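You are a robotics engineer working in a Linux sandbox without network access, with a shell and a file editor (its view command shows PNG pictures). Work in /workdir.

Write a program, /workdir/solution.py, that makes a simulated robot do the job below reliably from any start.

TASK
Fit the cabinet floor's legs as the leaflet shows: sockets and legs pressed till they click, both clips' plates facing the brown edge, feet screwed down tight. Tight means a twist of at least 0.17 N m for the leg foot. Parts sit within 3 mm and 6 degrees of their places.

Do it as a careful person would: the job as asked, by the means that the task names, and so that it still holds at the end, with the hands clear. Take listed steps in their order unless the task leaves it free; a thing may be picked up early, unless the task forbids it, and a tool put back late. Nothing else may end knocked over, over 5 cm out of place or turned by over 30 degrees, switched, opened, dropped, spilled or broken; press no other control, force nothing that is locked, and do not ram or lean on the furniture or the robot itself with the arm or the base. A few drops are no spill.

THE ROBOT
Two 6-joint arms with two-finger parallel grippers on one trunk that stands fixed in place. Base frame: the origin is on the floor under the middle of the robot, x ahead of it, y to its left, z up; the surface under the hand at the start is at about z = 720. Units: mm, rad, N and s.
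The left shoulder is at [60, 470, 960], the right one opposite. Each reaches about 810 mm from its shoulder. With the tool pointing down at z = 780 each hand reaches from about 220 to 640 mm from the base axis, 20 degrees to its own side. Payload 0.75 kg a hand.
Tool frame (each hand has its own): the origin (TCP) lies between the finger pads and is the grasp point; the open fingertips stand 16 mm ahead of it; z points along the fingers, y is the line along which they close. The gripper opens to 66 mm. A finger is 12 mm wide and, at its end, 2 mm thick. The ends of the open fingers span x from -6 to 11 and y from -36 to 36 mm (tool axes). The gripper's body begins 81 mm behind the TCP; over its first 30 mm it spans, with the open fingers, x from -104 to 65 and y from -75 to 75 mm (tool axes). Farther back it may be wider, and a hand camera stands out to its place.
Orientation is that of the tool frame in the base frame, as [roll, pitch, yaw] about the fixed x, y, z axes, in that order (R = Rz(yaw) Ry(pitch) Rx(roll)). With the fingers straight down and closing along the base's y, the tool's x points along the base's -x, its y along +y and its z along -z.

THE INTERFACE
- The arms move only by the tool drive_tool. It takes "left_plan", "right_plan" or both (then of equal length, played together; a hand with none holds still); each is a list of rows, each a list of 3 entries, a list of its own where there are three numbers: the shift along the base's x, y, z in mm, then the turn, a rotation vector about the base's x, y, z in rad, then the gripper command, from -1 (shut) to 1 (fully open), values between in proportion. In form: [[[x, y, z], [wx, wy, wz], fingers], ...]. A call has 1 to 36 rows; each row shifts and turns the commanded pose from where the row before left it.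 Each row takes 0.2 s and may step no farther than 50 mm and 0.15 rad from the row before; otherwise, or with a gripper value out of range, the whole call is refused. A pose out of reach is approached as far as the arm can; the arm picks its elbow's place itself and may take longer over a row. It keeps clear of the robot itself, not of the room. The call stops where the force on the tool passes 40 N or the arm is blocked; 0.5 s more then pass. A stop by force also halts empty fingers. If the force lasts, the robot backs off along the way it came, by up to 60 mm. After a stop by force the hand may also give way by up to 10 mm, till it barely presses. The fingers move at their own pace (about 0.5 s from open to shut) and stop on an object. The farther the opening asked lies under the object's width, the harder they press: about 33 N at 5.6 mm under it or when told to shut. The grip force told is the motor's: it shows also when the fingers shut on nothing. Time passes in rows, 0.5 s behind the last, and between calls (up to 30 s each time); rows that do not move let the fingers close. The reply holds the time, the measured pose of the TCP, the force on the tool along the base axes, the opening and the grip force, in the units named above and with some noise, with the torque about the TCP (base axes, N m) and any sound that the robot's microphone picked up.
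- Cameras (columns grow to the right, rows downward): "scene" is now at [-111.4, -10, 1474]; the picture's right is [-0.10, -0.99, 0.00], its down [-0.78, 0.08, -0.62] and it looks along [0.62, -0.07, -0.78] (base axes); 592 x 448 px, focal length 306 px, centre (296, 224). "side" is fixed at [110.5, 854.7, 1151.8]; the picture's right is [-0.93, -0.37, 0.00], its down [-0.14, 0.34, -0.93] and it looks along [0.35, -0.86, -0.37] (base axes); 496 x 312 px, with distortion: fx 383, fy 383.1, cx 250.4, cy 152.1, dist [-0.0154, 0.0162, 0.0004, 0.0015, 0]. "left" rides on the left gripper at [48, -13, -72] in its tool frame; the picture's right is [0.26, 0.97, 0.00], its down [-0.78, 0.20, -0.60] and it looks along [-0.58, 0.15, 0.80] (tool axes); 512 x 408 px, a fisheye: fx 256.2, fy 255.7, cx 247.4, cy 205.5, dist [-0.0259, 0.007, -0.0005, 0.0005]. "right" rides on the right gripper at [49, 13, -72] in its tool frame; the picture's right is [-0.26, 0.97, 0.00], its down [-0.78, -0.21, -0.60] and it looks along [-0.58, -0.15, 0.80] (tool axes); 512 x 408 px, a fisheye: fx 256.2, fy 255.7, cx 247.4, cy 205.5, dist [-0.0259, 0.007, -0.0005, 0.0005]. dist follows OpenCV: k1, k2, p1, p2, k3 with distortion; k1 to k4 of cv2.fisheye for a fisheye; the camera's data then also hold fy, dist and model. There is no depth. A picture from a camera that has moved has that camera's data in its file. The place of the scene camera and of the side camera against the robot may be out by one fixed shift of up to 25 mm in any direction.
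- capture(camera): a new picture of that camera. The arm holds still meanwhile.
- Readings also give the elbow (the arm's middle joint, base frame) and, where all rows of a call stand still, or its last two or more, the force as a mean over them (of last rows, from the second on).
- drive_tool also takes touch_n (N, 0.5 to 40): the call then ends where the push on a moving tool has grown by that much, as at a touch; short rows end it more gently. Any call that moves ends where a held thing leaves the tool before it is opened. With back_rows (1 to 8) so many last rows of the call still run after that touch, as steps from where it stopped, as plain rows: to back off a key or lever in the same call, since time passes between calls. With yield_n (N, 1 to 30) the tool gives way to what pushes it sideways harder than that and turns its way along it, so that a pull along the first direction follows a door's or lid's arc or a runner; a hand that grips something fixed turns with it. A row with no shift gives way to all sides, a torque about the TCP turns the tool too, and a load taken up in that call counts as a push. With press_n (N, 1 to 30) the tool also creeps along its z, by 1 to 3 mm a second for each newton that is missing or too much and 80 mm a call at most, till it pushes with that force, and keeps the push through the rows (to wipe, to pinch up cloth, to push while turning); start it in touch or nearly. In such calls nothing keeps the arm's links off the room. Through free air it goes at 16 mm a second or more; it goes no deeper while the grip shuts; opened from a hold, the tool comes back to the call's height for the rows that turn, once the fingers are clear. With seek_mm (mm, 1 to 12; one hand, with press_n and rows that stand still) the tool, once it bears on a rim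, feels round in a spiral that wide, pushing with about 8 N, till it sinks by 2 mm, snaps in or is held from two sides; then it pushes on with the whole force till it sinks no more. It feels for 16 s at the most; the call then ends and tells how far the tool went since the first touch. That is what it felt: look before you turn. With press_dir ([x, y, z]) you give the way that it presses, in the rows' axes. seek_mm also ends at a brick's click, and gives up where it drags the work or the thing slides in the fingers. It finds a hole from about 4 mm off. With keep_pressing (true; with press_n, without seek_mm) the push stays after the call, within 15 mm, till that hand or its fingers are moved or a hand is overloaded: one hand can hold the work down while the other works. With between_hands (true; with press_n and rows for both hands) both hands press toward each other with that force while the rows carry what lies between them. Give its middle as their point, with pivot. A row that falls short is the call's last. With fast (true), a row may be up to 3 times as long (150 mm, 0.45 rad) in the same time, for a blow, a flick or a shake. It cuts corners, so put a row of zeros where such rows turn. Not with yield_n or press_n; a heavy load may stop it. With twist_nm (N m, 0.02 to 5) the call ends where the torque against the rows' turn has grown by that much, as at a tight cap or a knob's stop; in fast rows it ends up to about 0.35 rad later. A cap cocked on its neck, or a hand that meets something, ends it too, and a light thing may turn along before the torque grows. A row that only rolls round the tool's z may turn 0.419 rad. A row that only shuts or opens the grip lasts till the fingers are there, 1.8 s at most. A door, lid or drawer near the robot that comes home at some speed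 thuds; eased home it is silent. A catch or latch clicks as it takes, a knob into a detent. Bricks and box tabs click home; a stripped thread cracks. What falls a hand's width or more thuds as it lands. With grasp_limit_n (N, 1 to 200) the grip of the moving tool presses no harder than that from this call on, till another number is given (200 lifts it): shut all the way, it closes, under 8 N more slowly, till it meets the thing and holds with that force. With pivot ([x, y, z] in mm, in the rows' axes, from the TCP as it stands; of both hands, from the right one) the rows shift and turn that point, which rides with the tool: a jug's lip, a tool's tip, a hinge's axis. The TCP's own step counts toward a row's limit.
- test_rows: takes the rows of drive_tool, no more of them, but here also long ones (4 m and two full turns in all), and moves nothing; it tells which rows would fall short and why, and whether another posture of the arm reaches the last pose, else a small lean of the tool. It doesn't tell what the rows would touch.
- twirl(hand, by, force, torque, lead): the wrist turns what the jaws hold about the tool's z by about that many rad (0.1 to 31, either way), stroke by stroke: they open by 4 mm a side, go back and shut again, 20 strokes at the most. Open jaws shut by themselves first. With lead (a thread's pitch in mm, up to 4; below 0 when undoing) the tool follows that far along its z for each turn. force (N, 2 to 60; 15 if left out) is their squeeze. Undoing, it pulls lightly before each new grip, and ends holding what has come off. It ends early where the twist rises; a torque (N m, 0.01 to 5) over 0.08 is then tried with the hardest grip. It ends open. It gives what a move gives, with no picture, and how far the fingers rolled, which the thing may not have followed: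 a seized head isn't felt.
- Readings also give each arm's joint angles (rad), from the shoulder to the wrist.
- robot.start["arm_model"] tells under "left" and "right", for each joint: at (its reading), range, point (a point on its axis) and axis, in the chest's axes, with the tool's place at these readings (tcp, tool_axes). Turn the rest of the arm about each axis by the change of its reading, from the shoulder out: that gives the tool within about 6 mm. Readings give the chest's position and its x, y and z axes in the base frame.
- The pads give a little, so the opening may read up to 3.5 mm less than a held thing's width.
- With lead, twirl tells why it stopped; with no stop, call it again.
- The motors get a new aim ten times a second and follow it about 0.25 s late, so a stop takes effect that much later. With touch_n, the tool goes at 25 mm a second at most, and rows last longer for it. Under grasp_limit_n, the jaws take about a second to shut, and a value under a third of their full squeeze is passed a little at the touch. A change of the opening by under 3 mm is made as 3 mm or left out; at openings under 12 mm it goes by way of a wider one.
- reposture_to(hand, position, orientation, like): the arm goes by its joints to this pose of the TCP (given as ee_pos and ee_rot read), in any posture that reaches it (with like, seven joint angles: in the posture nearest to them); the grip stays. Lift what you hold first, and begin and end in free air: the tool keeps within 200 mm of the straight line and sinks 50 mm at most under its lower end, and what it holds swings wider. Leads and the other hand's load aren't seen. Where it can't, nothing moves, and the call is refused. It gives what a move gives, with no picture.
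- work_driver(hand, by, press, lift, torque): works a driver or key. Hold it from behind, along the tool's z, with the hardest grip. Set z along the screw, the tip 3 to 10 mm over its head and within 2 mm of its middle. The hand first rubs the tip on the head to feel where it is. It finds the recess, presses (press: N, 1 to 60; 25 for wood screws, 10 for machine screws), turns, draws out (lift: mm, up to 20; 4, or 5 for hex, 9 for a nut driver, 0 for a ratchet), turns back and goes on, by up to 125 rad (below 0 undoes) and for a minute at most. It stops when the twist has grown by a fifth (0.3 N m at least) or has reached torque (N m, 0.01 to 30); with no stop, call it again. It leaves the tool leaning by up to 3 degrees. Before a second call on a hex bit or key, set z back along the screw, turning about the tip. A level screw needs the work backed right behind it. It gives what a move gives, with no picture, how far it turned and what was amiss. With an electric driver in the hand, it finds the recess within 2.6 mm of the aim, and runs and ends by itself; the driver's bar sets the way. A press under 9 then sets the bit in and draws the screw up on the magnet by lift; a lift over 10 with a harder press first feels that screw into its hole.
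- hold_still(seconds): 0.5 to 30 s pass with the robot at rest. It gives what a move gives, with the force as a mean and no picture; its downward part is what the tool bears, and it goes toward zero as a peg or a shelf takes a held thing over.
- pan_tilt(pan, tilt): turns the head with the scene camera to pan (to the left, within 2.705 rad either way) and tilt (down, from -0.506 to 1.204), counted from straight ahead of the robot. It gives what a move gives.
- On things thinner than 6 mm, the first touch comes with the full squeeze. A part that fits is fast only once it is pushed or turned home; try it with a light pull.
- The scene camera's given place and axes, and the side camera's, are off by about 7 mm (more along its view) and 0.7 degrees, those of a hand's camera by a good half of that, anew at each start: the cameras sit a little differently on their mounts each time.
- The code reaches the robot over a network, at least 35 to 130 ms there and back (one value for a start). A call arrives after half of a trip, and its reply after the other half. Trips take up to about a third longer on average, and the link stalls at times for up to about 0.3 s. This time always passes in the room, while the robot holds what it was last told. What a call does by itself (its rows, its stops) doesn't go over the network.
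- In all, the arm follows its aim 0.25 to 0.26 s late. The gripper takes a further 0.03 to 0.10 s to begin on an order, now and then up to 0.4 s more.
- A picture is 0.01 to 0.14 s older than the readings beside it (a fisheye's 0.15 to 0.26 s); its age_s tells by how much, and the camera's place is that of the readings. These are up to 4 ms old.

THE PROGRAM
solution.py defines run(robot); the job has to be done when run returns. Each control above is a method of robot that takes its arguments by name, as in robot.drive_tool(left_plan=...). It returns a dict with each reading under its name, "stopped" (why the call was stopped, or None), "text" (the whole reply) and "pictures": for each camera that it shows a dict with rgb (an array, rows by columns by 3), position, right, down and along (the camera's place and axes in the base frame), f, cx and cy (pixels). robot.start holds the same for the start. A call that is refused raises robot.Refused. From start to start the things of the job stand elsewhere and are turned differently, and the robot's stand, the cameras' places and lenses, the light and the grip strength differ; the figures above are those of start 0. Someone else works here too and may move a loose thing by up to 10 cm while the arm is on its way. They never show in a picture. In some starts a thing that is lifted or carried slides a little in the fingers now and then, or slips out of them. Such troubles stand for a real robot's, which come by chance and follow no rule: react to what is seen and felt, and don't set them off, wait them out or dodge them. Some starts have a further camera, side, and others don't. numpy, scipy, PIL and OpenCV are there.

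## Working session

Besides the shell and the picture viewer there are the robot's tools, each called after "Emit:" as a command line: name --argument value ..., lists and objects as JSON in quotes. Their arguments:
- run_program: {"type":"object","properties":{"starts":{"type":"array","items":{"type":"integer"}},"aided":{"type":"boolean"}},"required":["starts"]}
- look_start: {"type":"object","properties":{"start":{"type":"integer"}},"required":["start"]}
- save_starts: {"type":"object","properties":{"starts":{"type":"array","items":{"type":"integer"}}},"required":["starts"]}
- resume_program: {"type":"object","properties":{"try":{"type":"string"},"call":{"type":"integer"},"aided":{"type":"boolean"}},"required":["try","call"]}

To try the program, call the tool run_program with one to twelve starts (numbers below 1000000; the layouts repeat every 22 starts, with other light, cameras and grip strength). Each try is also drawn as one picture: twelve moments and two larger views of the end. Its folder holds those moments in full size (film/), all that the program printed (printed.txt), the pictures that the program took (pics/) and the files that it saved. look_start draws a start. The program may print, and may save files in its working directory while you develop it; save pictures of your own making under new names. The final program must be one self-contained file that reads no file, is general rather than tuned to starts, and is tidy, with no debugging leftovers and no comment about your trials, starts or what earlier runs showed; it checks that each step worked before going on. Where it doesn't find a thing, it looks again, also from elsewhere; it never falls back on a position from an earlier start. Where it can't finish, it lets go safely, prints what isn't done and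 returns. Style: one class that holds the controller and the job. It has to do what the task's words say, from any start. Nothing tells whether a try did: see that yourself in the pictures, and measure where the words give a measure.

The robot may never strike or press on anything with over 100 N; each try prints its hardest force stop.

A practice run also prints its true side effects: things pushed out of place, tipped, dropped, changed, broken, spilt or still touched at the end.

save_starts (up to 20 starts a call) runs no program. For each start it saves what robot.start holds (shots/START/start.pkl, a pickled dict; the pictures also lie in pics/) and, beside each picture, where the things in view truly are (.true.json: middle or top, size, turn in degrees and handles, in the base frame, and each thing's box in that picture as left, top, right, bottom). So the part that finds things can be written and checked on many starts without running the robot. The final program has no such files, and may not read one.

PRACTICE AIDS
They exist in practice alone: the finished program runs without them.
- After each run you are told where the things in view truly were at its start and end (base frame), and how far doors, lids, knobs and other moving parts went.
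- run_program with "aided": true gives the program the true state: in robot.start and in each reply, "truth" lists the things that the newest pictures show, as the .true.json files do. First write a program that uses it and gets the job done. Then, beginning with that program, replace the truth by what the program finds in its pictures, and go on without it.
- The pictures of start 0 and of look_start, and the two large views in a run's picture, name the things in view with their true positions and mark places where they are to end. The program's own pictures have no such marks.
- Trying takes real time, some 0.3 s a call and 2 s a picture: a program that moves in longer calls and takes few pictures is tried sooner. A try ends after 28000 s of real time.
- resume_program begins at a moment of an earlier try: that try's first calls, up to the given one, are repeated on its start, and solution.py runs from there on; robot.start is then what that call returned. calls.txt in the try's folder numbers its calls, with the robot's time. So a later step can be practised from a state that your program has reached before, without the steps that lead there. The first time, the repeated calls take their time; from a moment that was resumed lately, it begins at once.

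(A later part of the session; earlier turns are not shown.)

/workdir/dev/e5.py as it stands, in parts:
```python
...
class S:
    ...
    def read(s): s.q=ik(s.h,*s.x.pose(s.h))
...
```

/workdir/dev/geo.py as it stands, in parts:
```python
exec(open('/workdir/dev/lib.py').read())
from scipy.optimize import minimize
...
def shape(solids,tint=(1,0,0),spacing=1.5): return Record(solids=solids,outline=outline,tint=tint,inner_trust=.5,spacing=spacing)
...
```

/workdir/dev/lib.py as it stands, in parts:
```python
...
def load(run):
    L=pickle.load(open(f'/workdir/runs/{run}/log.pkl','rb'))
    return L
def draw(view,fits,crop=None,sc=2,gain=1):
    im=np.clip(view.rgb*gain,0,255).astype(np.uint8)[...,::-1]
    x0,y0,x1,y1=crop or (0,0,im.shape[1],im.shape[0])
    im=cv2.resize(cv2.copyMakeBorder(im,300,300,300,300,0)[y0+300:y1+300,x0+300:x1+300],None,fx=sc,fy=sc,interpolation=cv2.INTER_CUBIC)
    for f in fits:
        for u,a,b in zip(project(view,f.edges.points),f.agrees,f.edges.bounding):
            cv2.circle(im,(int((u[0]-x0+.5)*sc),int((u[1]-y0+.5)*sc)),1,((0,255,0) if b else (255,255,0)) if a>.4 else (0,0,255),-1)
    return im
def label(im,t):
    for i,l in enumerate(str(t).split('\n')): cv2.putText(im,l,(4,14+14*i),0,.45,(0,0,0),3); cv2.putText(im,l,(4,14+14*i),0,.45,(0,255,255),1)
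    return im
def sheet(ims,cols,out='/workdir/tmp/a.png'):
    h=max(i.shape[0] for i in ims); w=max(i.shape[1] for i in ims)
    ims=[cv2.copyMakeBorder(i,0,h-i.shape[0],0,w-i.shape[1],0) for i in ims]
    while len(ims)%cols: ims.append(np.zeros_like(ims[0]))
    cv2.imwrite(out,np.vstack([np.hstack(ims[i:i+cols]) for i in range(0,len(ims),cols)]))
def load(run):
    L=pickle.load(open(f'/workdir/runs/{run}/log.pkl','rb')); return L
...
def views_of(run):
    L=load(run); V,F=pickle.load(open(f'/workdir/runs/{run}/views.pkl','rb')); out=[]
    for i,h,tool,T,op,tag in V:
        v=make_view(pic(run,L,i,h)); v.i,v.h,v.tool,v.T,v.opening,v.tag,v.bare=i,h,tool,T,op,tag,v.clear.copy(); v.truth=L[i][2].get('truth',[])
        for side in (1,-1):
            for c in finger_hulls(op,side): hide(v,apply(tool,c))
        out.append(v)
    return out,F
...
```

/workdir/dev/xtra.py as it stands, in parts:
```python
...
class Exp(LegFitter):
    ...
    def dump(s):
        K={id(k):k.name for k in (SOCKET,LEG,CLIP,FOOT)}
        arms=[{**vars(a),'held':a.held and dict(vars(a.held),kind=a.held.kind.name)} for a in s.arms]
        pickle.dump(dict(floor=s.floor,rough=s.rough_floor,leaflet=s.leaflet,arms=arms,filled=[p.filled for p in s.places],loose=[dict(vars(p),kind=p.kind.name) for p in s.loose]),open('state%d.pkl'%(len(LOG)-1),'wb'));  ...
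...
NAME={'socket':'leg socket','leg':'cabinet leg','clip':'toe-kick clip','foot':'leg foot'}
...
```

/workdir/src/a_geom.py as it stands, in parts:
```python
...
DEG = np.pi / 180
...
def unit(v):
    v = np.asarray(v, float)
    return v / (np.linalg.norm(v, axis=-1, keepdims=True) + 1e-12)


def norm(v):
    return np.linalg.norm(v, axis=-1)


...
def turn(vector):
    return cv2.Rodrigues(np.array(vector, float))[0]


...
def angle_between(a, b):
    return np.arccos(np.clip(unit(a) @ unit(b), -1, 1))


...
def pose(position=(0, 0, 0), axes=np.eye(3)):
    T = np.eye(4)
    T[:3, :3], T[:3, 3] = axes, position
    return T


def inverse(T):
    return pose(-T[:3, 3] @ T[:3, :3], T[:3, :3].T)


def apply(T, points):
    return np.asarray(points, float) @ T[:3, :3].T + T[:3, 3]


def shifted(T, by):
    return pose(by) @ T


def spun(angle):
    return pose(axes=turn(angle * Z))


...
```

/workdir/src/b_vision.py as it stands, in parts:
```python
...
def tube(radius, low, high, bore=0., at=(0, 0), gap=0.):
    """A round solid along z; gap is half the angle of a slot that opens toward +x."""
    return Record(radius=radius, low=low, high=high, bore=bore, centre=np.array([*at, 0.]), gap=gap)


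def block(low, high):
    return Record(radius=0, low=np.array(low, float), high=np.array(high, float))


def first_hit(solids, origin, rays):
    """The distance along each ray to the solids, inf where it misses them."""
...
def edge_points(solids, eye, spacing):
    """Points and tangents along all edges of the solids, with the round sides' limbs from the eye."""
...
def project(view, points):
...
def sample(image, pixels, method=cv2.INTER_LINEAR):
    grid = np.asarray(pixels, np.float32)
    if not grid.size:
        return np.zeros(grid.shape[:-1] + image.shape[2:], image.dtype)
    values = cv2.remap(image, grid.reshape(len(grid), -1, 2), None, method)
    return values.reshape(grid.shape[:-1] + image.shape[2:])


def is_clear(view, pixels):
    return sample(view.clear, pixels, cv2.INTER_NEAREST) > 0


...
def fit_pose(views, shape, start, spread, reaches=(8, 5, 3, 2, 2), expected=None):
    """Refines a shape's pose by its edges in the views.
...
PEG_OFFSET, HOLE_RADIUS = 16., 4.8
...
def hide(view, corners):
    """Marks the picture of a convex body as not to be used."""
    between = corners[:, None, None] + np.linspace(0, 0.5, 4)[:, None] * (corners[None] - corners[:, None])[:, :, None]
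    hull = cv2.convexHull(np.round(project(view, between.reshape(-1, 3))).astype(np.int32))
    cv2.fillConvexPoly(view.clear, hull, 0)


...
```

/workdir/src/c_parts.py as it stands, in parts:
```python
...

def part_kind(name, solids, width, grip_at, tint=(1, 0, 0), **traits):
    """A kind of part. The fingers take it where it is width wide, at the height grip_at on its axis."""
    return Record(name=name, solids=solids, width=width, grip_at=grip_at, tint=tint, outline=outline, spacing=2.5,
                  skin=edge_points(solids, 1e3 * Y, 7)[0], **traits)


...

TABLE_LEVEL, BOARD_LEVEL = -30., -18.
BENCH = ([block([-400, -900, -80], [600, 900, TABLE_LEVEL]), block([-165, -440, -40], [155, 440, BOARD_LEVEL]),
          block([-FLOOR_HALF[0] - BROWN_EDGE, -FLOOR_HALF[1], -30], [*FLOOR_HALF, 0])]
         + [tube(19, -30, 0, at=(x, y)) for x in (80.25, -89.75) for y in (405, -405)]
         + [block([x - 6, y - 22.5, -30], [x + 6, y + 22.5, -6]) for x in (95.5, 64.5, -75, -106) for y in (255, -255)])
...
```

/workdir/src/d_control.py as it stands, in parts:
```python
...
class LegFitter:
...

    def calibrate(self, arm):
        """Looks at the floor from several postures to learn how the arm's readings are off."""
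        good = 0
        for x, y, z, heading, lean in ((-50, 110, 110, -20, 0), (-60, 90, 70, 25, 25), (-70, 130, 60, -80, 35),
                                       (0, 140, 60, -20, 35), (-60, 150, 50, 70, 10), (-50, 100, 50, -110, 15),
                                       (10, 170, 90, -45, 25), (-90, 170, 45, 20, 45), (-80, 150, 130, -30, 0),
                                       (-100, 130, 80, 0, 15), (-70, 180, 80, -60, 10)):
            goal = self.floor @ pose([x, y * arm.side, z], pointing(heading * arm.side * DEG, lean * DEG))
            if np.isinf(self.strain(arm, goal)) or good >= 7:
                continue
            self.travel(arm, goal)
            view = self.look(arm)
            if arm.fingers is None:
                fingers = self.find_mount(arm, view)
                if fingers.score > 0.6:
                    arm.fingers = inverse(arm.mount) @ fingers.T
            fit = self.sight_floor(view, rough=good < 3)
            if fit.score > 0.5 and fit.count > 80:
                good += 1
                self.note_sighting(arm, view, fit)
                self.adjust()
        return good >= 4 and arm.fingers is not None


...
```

View /workdir/tmp/a.png

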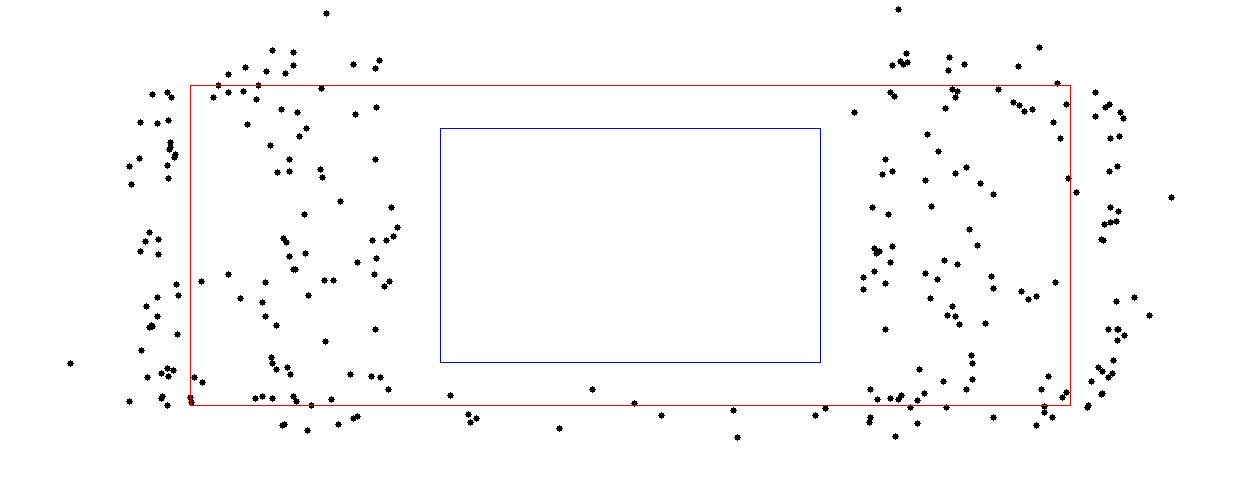

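```bash
cd /workdir; cat > dev/d1.py <<'E'
PARTS='abcd'
exec(open('/workdir/dev/lib.py').read())
import pickle
D={}
for n in (1,3,5,6,7,8,9,10,11,12,13,14):
    run='016_start%d'%n; V,F=views_of(run); L=load(run); W={}
    for h in ('left','right'):
        s=[]
        for v in V:
            if v.h==h and v.tag=='calibrate':
                g=np.array([[x,y,0] for x in range(-100,101,10) for y in range(-170,171,10)]); u=project(v,apply(F,g)); u=u[is_clear(v,u)]; c=sample(v.rgb,u)
                s.append(np.r_[np.median(np.log((c+8)/(c[:,1:2]+8)),0),np.median(c[:,1])])
        s=np.array(s); W[h]=np.median(s,0); print(n,h,W[h][[0,2,3]],s.std(0)[[0,2,3]]*[100,100,1],end=' | ')
    print()
    T=[t for t in L[0][2]['truth']]
    for n_,k,o in L:
        for t in o.get('truth') or []:
            if not any(t['name']==u['name'] and norm(np.subtract(t['centre'],u['centre']))<5 for u in T): T.append(t)
    D[n]=dict(views=[dict(vars(v),rgb=v.rgb.astype(np.float16),truth=None) for v in V if v.tag=='survey'],floor=F,white=W,truth=T)
pickle.dump(D,open('tmp/survey.pkl','wb'))
E
python3 dev/d1.py; cat > dev/d2.py <<'E'
PARTS='abcd'
exec(open('/workdir/dev/lib.py').read())
D=pickle.load(open('tmp/survey.pkl','rb')); ims=[]
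for n,i in ((1,4),(3,11),(6,5),(9,8),(10,3),(14,12)):
    v=Record(**D[n]['views'][i]); v.rgb=v.rgb.astype(np.float32); w=D[n]['white'][v.h]
    lg=np.log(v.rgb+8)-w[:3]; warm=lg[...,0]-lg[...,2]; red=lg[...,0]-lg[...,1]
    m=cv2.applyColorMap(np.clip((warm+.3)/1.0*255,0,255).astype(np.uint8),cv2.COLORMAP_JET)*v.clear[...,None]
    ims+=[draw(v,[],sc=1),m]
sheet(ims,4)
E
python3 dev/d2.py
```

```text
1 left [  0.01  -0.06 223.47] [0.36 0.69 6.68] | 1 right [  0.01  -0.04 237.64] [ 0.58  0.86 13.65] | 
3 left [  0.06  -0.08 195.05] [0.18 0.34 6.66] | 3 right [  0.06  -0.08 217.77] [0.17 0.35 7.08] | 
5 left [  0.08  -0.08 201.15] [ 0.52  0.36 19.05] | 5 right [  0.06  -0.06 235.23] [ 2.31  0.35 11.6 ] | 
6 left [  0.05  -0.07 186.17] [0.13 0.35 9.65] | 6 right [  0.04  -0.05 205.03] [0.2  0.19 9.87] | 
7 left [  0.05  -0.05 183.73] [ 0.19  0.38 13.58] | 7 right [  0.02  -0.03 200.23] [ 0.13  0.35 15.4 ] | 
8 left [  0.02  -0.06 199.87] [0.15 0.19 5.18] | 8 right [  0.03  -0.06 245.89] [1.64 1.41 7.43] | 
9 left [  0.03  -0.03 228.72] [0.26 0.46 7.86] | 9 right [  0.02  -0.04 237.94] [0.37 0.37 8.31] | 
10 left [  0.02  -0.06 193.65] [0.17 0.47 8.49] | 10 right [  0.    -0.05 218.51] [ 0.21  0.25 11.69] | 
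11 left [  0.06  -0.07 186.69] [0.13 0.25 8.89] | 11 right [  0.04  -0.05 213.94] [0.15 0.4  6.33] | 
12 left [  0.02  -0.04 171.11] [0.08 0.28 4.7 ] | 12 right [  0.04  -0.06 213.38] [ 0.22  0.35 13.95] | 
13 left [  0.04  -0.05 195.07] [0.27 0.33 9.91] | 13 right [  0.04  -0.05 198.93] [0.3  0.19 8.41] | 
14 left [  0.07  -0.08 199.66] [0.26 0.36 8.04] | 14 right [  0.01  -0.04 202.9 ] [0.15 0.25 4.93] | 
```

View /workdir/tmp/a.png

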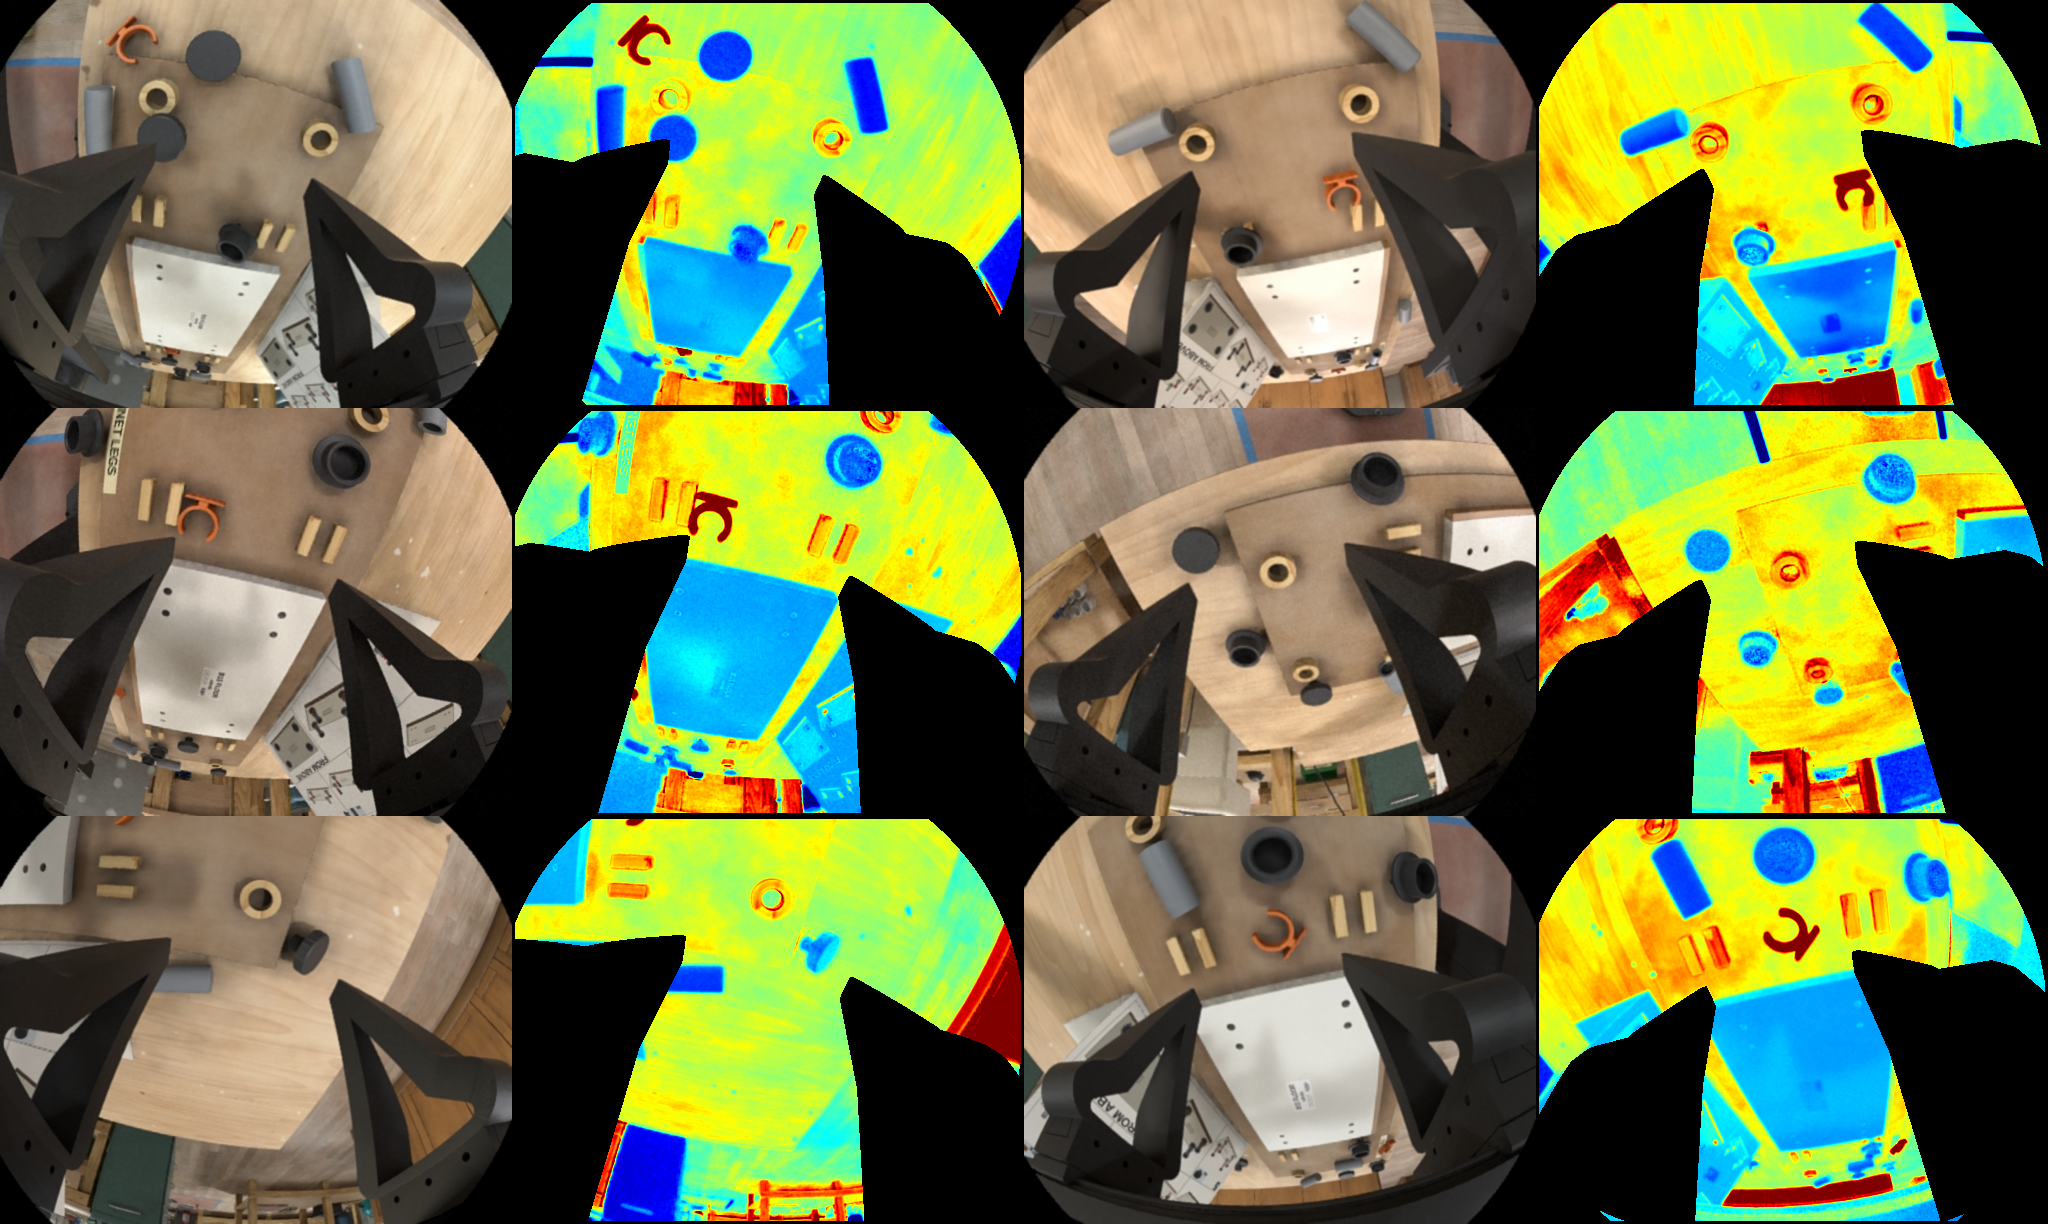

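```bash
cd /workdir; python3 - <<'E'
p='src/c_parts.py'; s=open(p).read()
old=s[s.index("def part_kind"):s.index("TABLE_LEVEL, BOARD")]
new='''def part_kind(name, solids, rests, tint=(1, 0, 0), **traits):
    """A kind of part.

    rests lists how it can lie: a tilt, a spin about its own axis and the headings to try, in degrees. The fingers
    take it where it is width wide, at the height grip_at on its axis. When fitted, its middle is seat above the
    floor; entry higher than that, it just meets what it goes into.
    """
    skin = edge_points(solids, 1e3 * Y, 7)[0]
    lies = []
    for tilt, spin, headings in rests:
        axes = turn(tilt * DEG * Y) @ turn(spin * DEG * Z)
        lies.append([spun(heading * DEG) @ pose(-(skin @ axes[2]).min() * Z, axes) for heading in headings])
    return Record(name=name, solids=solids, skin=skin, lies=lies, tint=tint, outline=outline, spacing=2.5, **traits)


ALL_ROUND, HALF_ROUND = range(0, 360, 30), range(0, 180, 15)
SOCKET = part_kind('socket', [tube(28, -7, -3), tube(21, -4, 17, bore=17.5), tube(4.4, -17.3, -6, at=(0, PEG_OFFSET)),
                              tube(4.4, -17.3, -6, at=(0, -PEG_OFFSET))],
                   [(0, 0, [0]), (24, 0, ALL_ROUND), (36, 0, ALL_ROUND), (109, 0, ALL_ROUND), (180, 0, [0])],
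                   width=42, grip_at=9, seat=6.7, entry=10.6)
LEG = part_kind('leg', [tube(15.9, -37.4, 37.4)], [(90, 0, HALF_ROUND), (0, 0, [0])], tint=(1.6, 0, -0.8),
                width=32, grip_at=18, seat=42.7, entry=18.4)
CLIP = part_kind('clip', [tube(20.6, -7, 7, bore=16.6, gap=45 * DEG), block([-28.1, -19.8, -6.3], [-25.1, 19.8, 6.3]),
                          block([-25.2, -4.9, -6.5], [-18, 4.9, 6.5])],
                 [(0, 0, range(0, 360, 15)), (90, 0, HALF_ROUND), (90, 180, HALF_ROUND), (90, 90, ALL_ROUND)],
                 tint=(-0.4, 0, 1.2), width=41, grip_at=5.5, seat=31.7, entry=55.4)
FOOT = part_kind('foot', [tube(25.1, 3.6, 14.8), tube(9.8, -14.9, 5)],
                 [(0, 0, [0]), (50, 0, ALL_ROUND), (90, 0, ALL_ROUND), (180, 0, [0])],
                 width=50, grip_at=7, seat=81, entry=14)

'''
s=s.replace(old,new)
s=s.replace("TABLE_LEVEL, BOARD_LEVEL = -30., -18.","TABLE_LEVEL, BOARD_LEVEL = -30., -18.\nTABLE_LOW, TABLE_HIGH = np.array([-203., -578]), np.array([330., 578])")
s+='''

# ---------------------------------------------------------------- finding loose parts

CELL, MAP_LEVEL = 2.5, -5.
MAP = np.stack(np.meshgrid(np.arange(-330, 450, CELL), np.arange(-700, 700, CELL), [MAP_LEVEL], indexing='ij'), -1)[:, :, 0]


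def corners_of(low, high):
    return np.array([np.where(corner, high, low) for corner in np.ndindex(2, 2, 2)], float)


def support_level(point):
    """The height of the panel, board or table at a point in the floor's frame."""
    return max(s.high[2] for s in BENCH[:3] if s is BENCH[0] or (np.abs(point - (s.low + s.high) / 2) < (s.high - s.low) / 2)[:2].all())


def colour_maps(view, floor, white):
    """Maps of the bench from above, for grey and for orange: 1 on a part, -1 beside it and 0 where it isn't seen."""
    tone = np.log(view.rgb + 8) - white
    warmth, redness, light = tone[..., 0] - tone[..., 2], tone[..., 0] - tone[..., 1], view.rgb[..., 1]
    grey = (0.13 - warmth) / 0.05
    off_panel = Record(**{**vars(view), 'clear': np.ones_like(view.clear)})
    hide(off_panel, apply(floor, corners_of(BENCH[2].low - 8, BENCH[2].high + [8, 8, 0])))
    panel = off_panel.clear == 0
    if (panel & (grey > 0) & (view.clear > 0)).sum() > 200:
        shade = light / np.percentile(light[panel & (grey > 0) & (view.clear > 0)], 80)
        on_white = np.maximum((0.47 - shade) / 0.06, np.minimum((-0.055 - warmth) / 0.025, (0.88 - shade) / 0.05))
        grey = np.where(panel, np.minimum(grey, on_white), grey)
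    eye = apply(inverse(floor), view.T[:3, 3])
    on_table = (eye + (MAP - eye) * (TABLE_LEVEL - eye[2]) / (MAP_LEVEL - eye[2]))[..., :2]
    pixels = project(view, apply(floor, MAP))
    seen = is_clear(view, pixels) & ((on_table > TABLE_LOW) & (on_table < TABLE_HIGH)).all(-1)
    return [sample(np.clip(image, -1, 1).astype(np.float32), pixels) * seen for image in (grey, (redness - 0.47) / 0.08)]


def silhouette(kind, T, eye, window):
    """Which cells of a window of the map a part covers, seen from the eye; all in the floor's frame."""
    rays = unit(MAP[window] - eye)
    hits = first_hit(kind.solids, apply(inverse(T), eye), rays.reshape(-1, 3) @ T[:3, :3])
    return np.isfinite(hits).reshape(rays.shape[:2]).astype(np.float32)


def match(colours, kind, T, eye, cell, search):
    """Slides a part's silhouette over the map. Returns how well it matches at best, and its pose there."""
    window, wider = (tuple(slice(c - half, c + half + 1) for c in cell) for half in (25, 25 + search))
    inside = silhouette(kind, T, eye, window)
    border = cv2.dilate(inside, np.ones((5, 5))) - inside
    scores = (cv2.matchTemplate(colours[wider], inside, cv2.TM_CCORR)
              - cv2.matchTemplate(np.maximum(colours[wider], 0), border, cv2.TM_CCORR)) / (inside.sum() + 1)
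    shift = np.array(np.unravel_index(scores.argmax(), scores.shape)) - search
    return scores.max(), shifted(T, [*shift * CELL, 0])


def recognise(view, floor, colours, kinds, cell):
    """The kind and pose of part that best explain the picture around a cell of the map, or None."""
    eye = apply(inverse(floor), view.T[:3, 3])
    spot = MAP[cell]

    def on_sight_line(z):
        return eye + (spot - eye) * (z - eye[2]) / (spot[2] - eye[2])

    level, guesses, best = support_level(on_sight_line(support_level(spot) + 15)), [], None
    for kind in kinds:
        for lies in kind.lies:
            tries = [match(colours, kind, pose(on_sight_line(level + T[2, 3]), T[:3, :3]), eye, cell, 9) for T in lies]
            guesses += [(*found, kind) for found in sorted(tries, key=lambda found: -found[0])[:2]]
    guesses.sort(key=lambda guess: -guess[0])
    scale = view.focal[0] / norm(spot - eye)
    for cover, T, kind in guesses[:7]:
        if cover < max(0.3, guesses[0][0] - 0.3):
            break
        sway = 12 * DEG if kind is CLIP else 6 * DEG
        fit = fit_pose([view], kind, floor @ T, [8, 8, 3, sway, sway, 10 * DEG], np.maximum(np.array([7, 5, 3, 2, 1]) * scale, 2))
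        T = inverse(floor) @ fit.T
        cover = match(colours, kind, T, eye, cell, 1)[0]
        evidence = ((fit.agrees - 0.35) * np.where(fit.edges.bounding, 1, 0.7)).sum() / 50
        merit = cover + evidence - (abs(T[2, 3] + (kind.skin @ T[2, :3]).min() - level) / 25) ** 2
        if cover > 0.45 and fit.score > 0.35 and (best is None or merit > best.merit):
            best = Record(kind=kind, T=fit.T, merit=merit, quality=cover * fit.score * scale, cover=cover, score=fit.score)
    return best


def find_parts(view, floor, maps):
    """The loose parts that a picture shows."""
    eye, parts = apply(inverse(floor), view.T[:3, 3]), []
    in_range = (norm(MAP - eye) < min(430, 2.3 * (eye[2] - MAP_LEVEL))) & (np.abs(MAP[..., :2] - [60, 0]) < [290, 600]).all(-1)
    for colours, kinds, least in zip(maps, ((SOCKET, LEG, FOOT), (CLIP,)), (0.45, 0.15)):
        colours, open_cells = colours.copy(), in_range.astype(np.uint8)
        for _ in range(14):
            density = cv2.GaussianBlur(np.maximum(colours, 0), (0, 0), 5) * open_cells
            cell = np.unravel_index(density.argmax(), density.shape)
            if density[cell] < least:
                break
            part = recognise(view, floor, colours, kinds, cell)
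            cv2.circle(open_cells, (int(cell[1]), int(cell[0])), 6 if part else 13, 0, -1)
            if part:
                window = tuple(slice(c - 34, c + 35) for c in cell)
                covered = cv2.dilate(silhouette(part.kind, inverse(floor) @ part.T, eye, window), np.ones((3, 3)))
                colours[window] *= 1 - covered
                if all(norm(part.T[:3, 3] - other.T[:3, 3]) > 25 for other in parts):
                    parts.append(part)
    return parts


def bore_evidence(view, T):
    """Positive if the picture shows that a leg's +z end is the open one, negative if it shows the opposite."""
    eye = apply(inverse(T), view.T[:3, 3])
    end, a = np.sign(eye[2]), np.arange(24) * np.pi / 12
    face = end * LEG.solids[0].high * Z
    facing = unit(eye - face)[2] * end
    middle, rim = (project(view, apply(T, face + radius * np.c_[np.cos(a), np.sin(a), 0 * a])) for radius in (5, 13))
    if facing < 0.3 or not is_clear(view, np.r_[middle, rim]).all():
        return 0.
    middle, rim = (np.median(sample(view.rgb, pixels)[:, 1]) + 5 for pixels in (middle, rim))
    return end * np.clip((0.8 - middle / rim) / 0.2, -1, 1) * min(facing * view.focal[0] / norm(eye - face) / 0.6, 1)
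'''
open(p,'w').write(s)
E
cat > dev/d3.py <<'E'
PARTS='abcd'
exec(open('/workdir/dev/lib.py').read())
D=pickle.load(open('tmp/survey.pkl','rb')); NAME={'socket':'leg socket','leg':'cabinet leg','clip':'toe-kick clip','foot':'leg foot'}
LEAF={1:17,3:-13,5:46,6:27,7:-14,8:1,9:46,10:52,11:-22,12:-13,13:6,14:-13}
out={}
for n in map(int,sys.argv[1:]):
    d=D[n]; F=d['floor']; R=[]; t0=time.time()
    lf=pickle.load(open(sorted(glob.glob('runs/016_start%d/state*.pkl'%n))[0],'rb'))['leaflet']
    for i,v in enumerate(d['views']):
        v=Record(**v); v.rgb=v.rgb.astype(np.float32); v.clear=v.clear.copy()
        c=apply(lf[1],corners_of([-8,-222,-3],[305,222,3])); c=np.r_[c,c*[1,1,0]+[0,0,-30]]; hide(v,apply(F,c))
        for p in find_parts(v,F,colour_maps(v,F,d['white'][v.h][:3])):
            p.view=i; p.bore=bore_evidence(v,p.T) if p.kind is LEG else 0; p.kind=p.kind.name; R.append(p)
    out[n]=R; print(n,'%.1fs'%(time.time()-t0),len(R)); pickle.dump(R,open('tmp/det%d.pkl'%n,'wb'))
E
cat > dev/d4.py <<'E'
PARTS='abcd'
exec(open('/workdir/dev/lib.py').read())
D=pickle.load(open('tmp/survey.pkl','rb')); NAME={'socket':'leg socket','leg':'cabinet leg','clip':'toe-kick clip','foot':'leg foot'}
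bad=[]; E=[]; tot=0
for n in D:
    R=pickle.load(open('tmp/det%d.pkl'%n,'rb')); used=set()
    def tilt_err(p,t):
        a=angle_between(p.T[:3,2],Z)/DEG
        return min(abs(a-t['tilt']),abs(180-a-t['tilt'])) if p.kind in('leg','clip') else abs(a-t['tilt'])
    for t in D[n]['truth']:
        if t['name'] not in NAME.values(): continue
        ps=[p for p in R if norm(p.T[:2,3]-t['centre'][:2])<25]; used|={id(p) for p in ps}; ps.sort(key=lambda p:-p.quality); tot+=len(ps)
        if not ps: print(n,'MISSED',t['name'],apply(inverse(D[n]['floor']),t['centre']),t['tilt']); continue
        ok=[NAME[p.kind]==t['name'] and tilt_err(p,t)<15 for p in ps]
        if ok[0]: E.append([*(apply(ps[0].T,[-6.8*(ps[0].kind=='clip'),0,0])-t['centre']),tilt_err(ps[0],t),len(ps)])
        if not all(ok):
            print(n,'BEST WRONG' if not ok[0] else 'some',t['name'],t['tilt'],[('%s%s %d q%.2f m%.2f v%d'%('' if o else '*',p.kind,angle_between(p.T[:3,2],Z)/DEG,p.quality,p.merit,p.view)) for p,o in zip(ps,ok)])
            bad+=[(n,p) for p,o in zip(ps,ok) if not o]
        if t['name']=='cabinet leg' and '-b' in sys.argv: print(n,'bore',np.array([p.bore*np.sign(p.T[:2,2]@[np.cos(t['yaw']*DEG),np.sin(t['yaw']*DEG)]) for p in ps]))
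    for p in R:
        if id(p) not in used: print(n,'FALSE',p.kind,apply(inverse(D[n]['floor']),p.T[:3,3]),'q%.2f m%.2f c%.2f s%.2f v%d'%(p.quality,p.merit,p.cover,p.score,p.view)); bad.append((n,p))
E=np.array(E); print(len(E),tot,'mean',E.mean(0),'std',E.std(0),'max',np.abs(E).max(0),np.bincount(E[:,4].astype(int)))
ims=[]; K={k.name:k for k in (SOCKET,LEG,CLIP,FOOT)}
for n,p in bad[:24]:
    v=Record(**D[n]['views'][p.view]); v.rgb=v.rgb.astype(np.float32); u=project(v,p.T[:3,3]).astype(int)
    f=fit_pose([v],K[p.kind],p.T,[.01]*3+[1e-4]*3,(2,)); ims.append(label(draw(v,[f],(u[0]-45,u[1]-45,u[0]+45,u[1]+45),3,1.5),'%d v%d %s'%(n,p.view,p.kind)))
if ims: sheet(ims,6)
E
export OMP_NUM_THREADS=1 OPENBLAS_NUM_THREADS=1; (python3 dev/d3.py 1 3 5 6 7 8 & python3 dev/d3.py 9 10 11 12 13 14; wait) | tr '\n' ';'; python3 dev/d4.py | cut -c1-230
```

```text
9 9.6s 50;10 8.0s 39;11 8.7s 41;12 9.7s 53;13 8.4s 43;14 9.6s 45;1 10.0s 49;3 7.6s 40;5 8.5s 41;6 9.5s 47;7 9.8s 48;8 9.7s 49;1 MISSED toe-kick clip [-142.11  457.7   -15.76] 17
1 MISSED toe-kick clip [ -39.03 -230.86  -10.76] 0
1 some leg foot 0 ['foot 2 q0.68 m1.69 v8', '*foot 43 q0.47 m1.15 v12', '*foot 174 q0.44 m1.27 v9', 'foot 0 q0.38 m1.60 v7', 'foot 1 q0.21 m0.83 v13']
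1 some leg socket 25 ['socket 23 q0.66 m2.17 v5', 'socket 24 q0.61 m2.25 v6', 'socket 24 q0.45 m1.95 v4', '*foot 52 q0.33 m1.17 v0', 'socket 25 q0.30 m1.53 v13', '*foot 47 q0.27 m0.84 v3']
1 BEST WRONG cabinet leg 72 ['*leg 92 q0.42 m1.17 v8', '*leg 92 q0.36 m1.61 v7']
1 some leg foot 0 ['foot 1 q0.85 m1.92 v12', 'foot 2 q0.47 m1.51 v11', 'foot 0 q0.42 m1.76 v13', '*foot 177 q0.33 m1.07 v8']
3 MISSED toe-kick clip [-11.71 484.77 -23.13] 0
3 some leg socket 0 ['socket 0 q0.69 m2.17 v8', 'socket 0 q0.67 m2.25 v12', 'socket 1 q0.53 m2.39 v7', '*foot 49 q0.26 m0.82 v13']
3 some cabinet leg 90 ['leg 89 q0.53 m1.47 v1', 'leg 90 q0.37 m1.43 v0', 'leg 91 q0.33 m1.07 v2', '*socket 102 q0.25 m0.95 v5']
5 some leg socket 25 ['socket 22 q0.59 m1.98 v1', 'socket 25 q0.36 m2.02 v0', '*socket 112 q0.23 m1.17 v4', '*foot 48 q0.13 m0.51 v2']
5 some leg foot 0 ['foot 2 q0.71 m1.92 v9', 'foot 8 q0.70 m1.58 v11', '*foot 174 q0.39 m1.19 v8']
5 some leg socket 23 ['socket 23 q0.52 m2.11 v5', '*foot 92 q0.26 m0.85 v3']
5 some leg foot 0 ['foot 0 q0.55 m1.76 v3', 'foot 0 q0.51 m1.77 v4', '*foot 82 q0.41 m1.31 v5', '*foot 175 q0.33 m0.97 v2']
5 MISSED leg foot [ 168.83 -392.13  -12.97] 50
5 FALSE leg [-138.13 -292.92   -1.22] q0.33 m0.92 c0.66 s0.53 v13
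6 BEST WRONG leg socket 29 ['*foot 3 q0.43 m1.18 v1', '*foot 49 q0.37 m1.33 v0', '*foot 46 q0.16 m0.53 v5']
6 some leg socket 0 ['socket 0 q0.59 m1.86 v8', 'socket 0 q0.43 m2.15 v13', '*foot 49 q0.43 m1.16 v9', '*leg 5 q0.36 m0.94 v12', 'socket 1 q0.30 m1.44 v7', '*socket 112 q0.19 m0.75 v11']
6 some cabinet leg 106 ['leg 86 q0.39 m1.12 v8', '*socket 35 q0.22 m1.38 v7']
6 some cabinet leg 78 ['leg 99 q0.64 m1.85 v4', 'leg 100 q0.62 m1.84 v3', 'leg 96 q0.58 m1.69 v2', '*socket 32 q0.21 m1.73 v1']
6 some cabinet leg 90 ['leg 90 q0.55 m1.57 v9', 'leg 91 q0.41 m1.38 v8', '*foot 51 q0.28 m0.76 v10', 'leg 87 q0.20 m0.56 v11']
7 MISSED toe-kick clip [ 89.35 460.56 -23.03] 0
7 MISSED toe-kick clip [ 133.09 -474.28  -23.03] 0
7 some leg socket 0 ['socket 0 q0.74 m2.45 v4', 'socket 1 q0.62 m2.34 v1', 'socket 1 q0.48 m1.45 v2', 'socket 0 q0.39 m2.16 v6', '*foot 48 q0.25 m0.69 v5']
7 some leg foot 0 ['foot 2 q0.62 m1.79 v1', 'foot 1 q0.62 m1.85 v2', '*foot 44 q0.51 m1.25 v4']
7 some leg socket 5 ['socket 4 q0.71 m2.36 v8', 'socket 4 q0.54 m2.01 v11', '*foot 46 q0.35 m1.17 v9', 'socket 9 q0.30 m2.08 v7']
7 some cabinet leg 90 ['leg 89 q0.67 m1.87 v0', 'leg 89 q0.38 m1.37 v1', '*socket 101 q0.26 m1.08 v6', '*foot 50 q0.23 m0.74 v5']
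7 some leg foot 0 ['foot 7 q0.73 m1.82 v1', 'foot 0 q0.59 m1.83 v2', '*foot 174 q0.42 m1.22 v4', 'foot 0 q0.37 m1.61 v0', 'foot 0 q0.33 m1.39 v6']
7 some leg socket 25 ['socket 22 q0.61 m1.86 v12', '*socket 6 q0.61 m1.95 v10', '*foot 45 q0.54 m1.60 v11', '*foot 51 q0.35 m1.18 v8']
7 some cabinet leg 90 ['leg 90 q0.60 m1.69 v10', 'leg 91 q0.47 m1.42 v12', 'leg 88 q0.39 m1.86 v8', '*socket 108 q0.21 m0.78 v11']
7 FALSE foot [-166.17  151.      6.54] q0.13 m0.57 c0.50 s0.38 v7
8 MISSED toe-kick clip [-14.18 269.64 -10.38] 0
8 some leg foot 0 ['foot 2 q0.61 m1.76 v9', '*foot 46 q0.50 m1.50 v10', '*foot 44 q0.44 m1.33 v11', '*foot 59 q0.19 m1.05 v8']
8 some leg socket 0 ['socket 0 q0.63 m2.01 v5', 'socket 2 q0.50 m2.23 v6', '*foot 53 q0.26 m0.94 v0']
8 FALSE socket [137.22 370.57   5.34] q0.22 m1.84 c0.59 s0.63 v1
8 FALSE foot [ 214.16 -263.06  -12.98] q0.13 m0.66 c0.46 s0.47 v13
9 some leg socket 0 ['socket 0 q0.69 m2.39 v1', 'socket 0 q0.55 m2.00 v4', 'socket 0 q0.53 m2.14 v2', '*socket 15 q0.23 m1.54 v0']
9 BEST WRONG leg socket 37 ['*socket 19 q0.56 m1.72 v8', 'socket 36 q0.44 m1.90 v12', '*foot 52 q0.39 m1.31 v7', '*socket 107 q0.17 m0.85 v13']
9 some leg foot 0 ['foot 1 q0.54 m1.81 v12', '*foot 76 q0.51 m1.43 v10', '*foot 76 q0.44 m1.27 v11', '*socket 31 q0.12 m0.86 v8']
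9 some cabinet leg 90 ['leg 90 q0.48 m1.62 v12', 'leg 90 q0.37 m1.16 v10', '*foot 49 q0.20 m0.75 v11']
9 BEST WRONG leg foot 0 ['*foot 42 q0.57 m1.59 v8', '*foot 43 q0.51 m1.31 v11', '*foot 73 q0.50 m1.50 v9']
9 FALSE foot [ 115.32 -268.19    6.89] q0.19 m0.83 c0.47 s0.67 v8
10 some leg socket 32 ['socket 31 q0.68 m2.14 v0', 'socket 32 q0.49 m1.99 v1', '*socket 103 q0.18 m0.81 v7']
10 MISSED cabinet leg [-114.44  556.93  -13.35] 90
10 some leg socket 0 ['socket 0 q0.60 m2.00 v1', 'socket 0 q0.43 m2.22 v6', '*foot 49 q0.41 m1.11 v2', '*foot 40 q0.35 m0.94 v5']
10 some leg socket 25 ['socket 24 q0.55 m2.22 v7', '*socket 5 q0.53 m1.71 v8', 'socket 33 q0.30 m1.40 v12']
10 some leg foot 0 ['foot 0 q0.69 m1.81 v8', 'foot 1 q0.58 m1.77 v9', '*foot 47 q0.50 m1.31 v11']
11 MISSED toe-kick clip [ -91.64 -480.72  -23.34] 0
11 MISSED leg foot [ 191.03 -414.52  -13.34] 50
11 some leg socket 0 ['socket 0 q0.62 m2.07 v5', 'socket 0 q0.58 m1.94 v3', 'socket 0 q0.46 m2.14 v4', 'socket 0 q0.38 m1.85 v1', 'socket 0 q0.37 m2.24 v0', '*socket 107 q0.16 m0.79 v13']
11 some cabinet leg 90 ['leg 89 q0.41 m1.16 v8', 'leg 89 q0.41 m1.33 v9', 'leg 94 q0.39 m1.55 v7', 'leg 92 q0.34 m1.31 v13', '*foot 48 q0.29 m0.86 v11', '*foot 46 q0.27 m0.84 v12']
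11 some leg foot 0 ['foot 0 q0.52 m1.80 v12', '*foot 174 q0.38 m1.10 v10']
12 some leg foot 0 ['foot 4 q0.67 m1.70 v0', 'foot 2 q0.46 m1.41 v1', '*foot 176 q0.20 m0.80 v7']
12 some leg socket 0 ['socket 0 q0.62 m1.94 v1', 'socket 0 q0.57 m1.90 v2', 'socket 1 q0.44 m2.19 v0', '*foot 52 q0.36 m0.99 v5', 'socket 2 q0.31 m1.36 v6', '*socket 110 q0.22 m0.92 v4']
12 some leg socket 0 ['socket 0 q0.64 m1.99 v10', 'socket 0 q0.60 m2.03 v12', 'socket 13 q0.43 m1.58 v11', 'socket 0 q0.41 m2.07 v8', '*foot 51 q0.17 m0.82 v7']
13 some leg socket 6 ['socket 6 q0.53 m2.36 v5', '*foot 51 q0.19 m0.83 v6']
13 some leg socket 29 ['socket 23 q0.69 m2.06 v8', 'socket 28 q0.48 m1.97 v11', '*foot 52 q0.36 m1.53 v7', 'socket 30 q0.34 m1.74 v9']
13 some leg foot 0 ['foot 1 q0.70 m1.86 v11', 'foot 0 q0.61 m1.91 v8', 'foot 1 q0.43 m1.68 v13', '*leg 3 q0.21 m0.65 v12']
13 some leg socket 0 ['socket 0 q0.85 m2.20 v5', 'socket 0 q0.70 m2.40 v4', 'socket 1 q0.50 m2.43 v6', '*foot 46 q0.46 m1.39 v1']
13 some leg foot 0 ['foot 1 q0.58 m1.84 v4', '*foot 45 q0.52 m1.49 v2', '*foot 45 q0.51 m1.45 v3']
13 some cabinet leg 90 ['leg 90 q0.71 m1.85 v12', 'leg 92 q0.64 m1.98 v13', 'leg 88 q0.53 m1.82 v11', '*foot 47 q0.17 m0.64 v7']
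14 BEST WRONG leg socket 22 ['*foot 4 q0.75 m1.79 v8', 'socket 22 q0.60 m2.20 v12', 'socket 22 q0.58 m2.30 v7']
14 BEST WRONG leg socket 0 ['*socket 15 q0.73 m2.05 v12', 'socket 0 q0.65 m2.39 v11', 'socket 1 q0.50 m2.51 v13', '*foot 46 q0.40 m1.09 v8']
152 540 mean [-0.04  2.01 -0.69  1.91  3.43] std [5.21 2.7  1.99 2.24 1.13] max [18.12  8.47 10.88 12.6   6.  ] [ 0 12 17 37 71 10  5]
```

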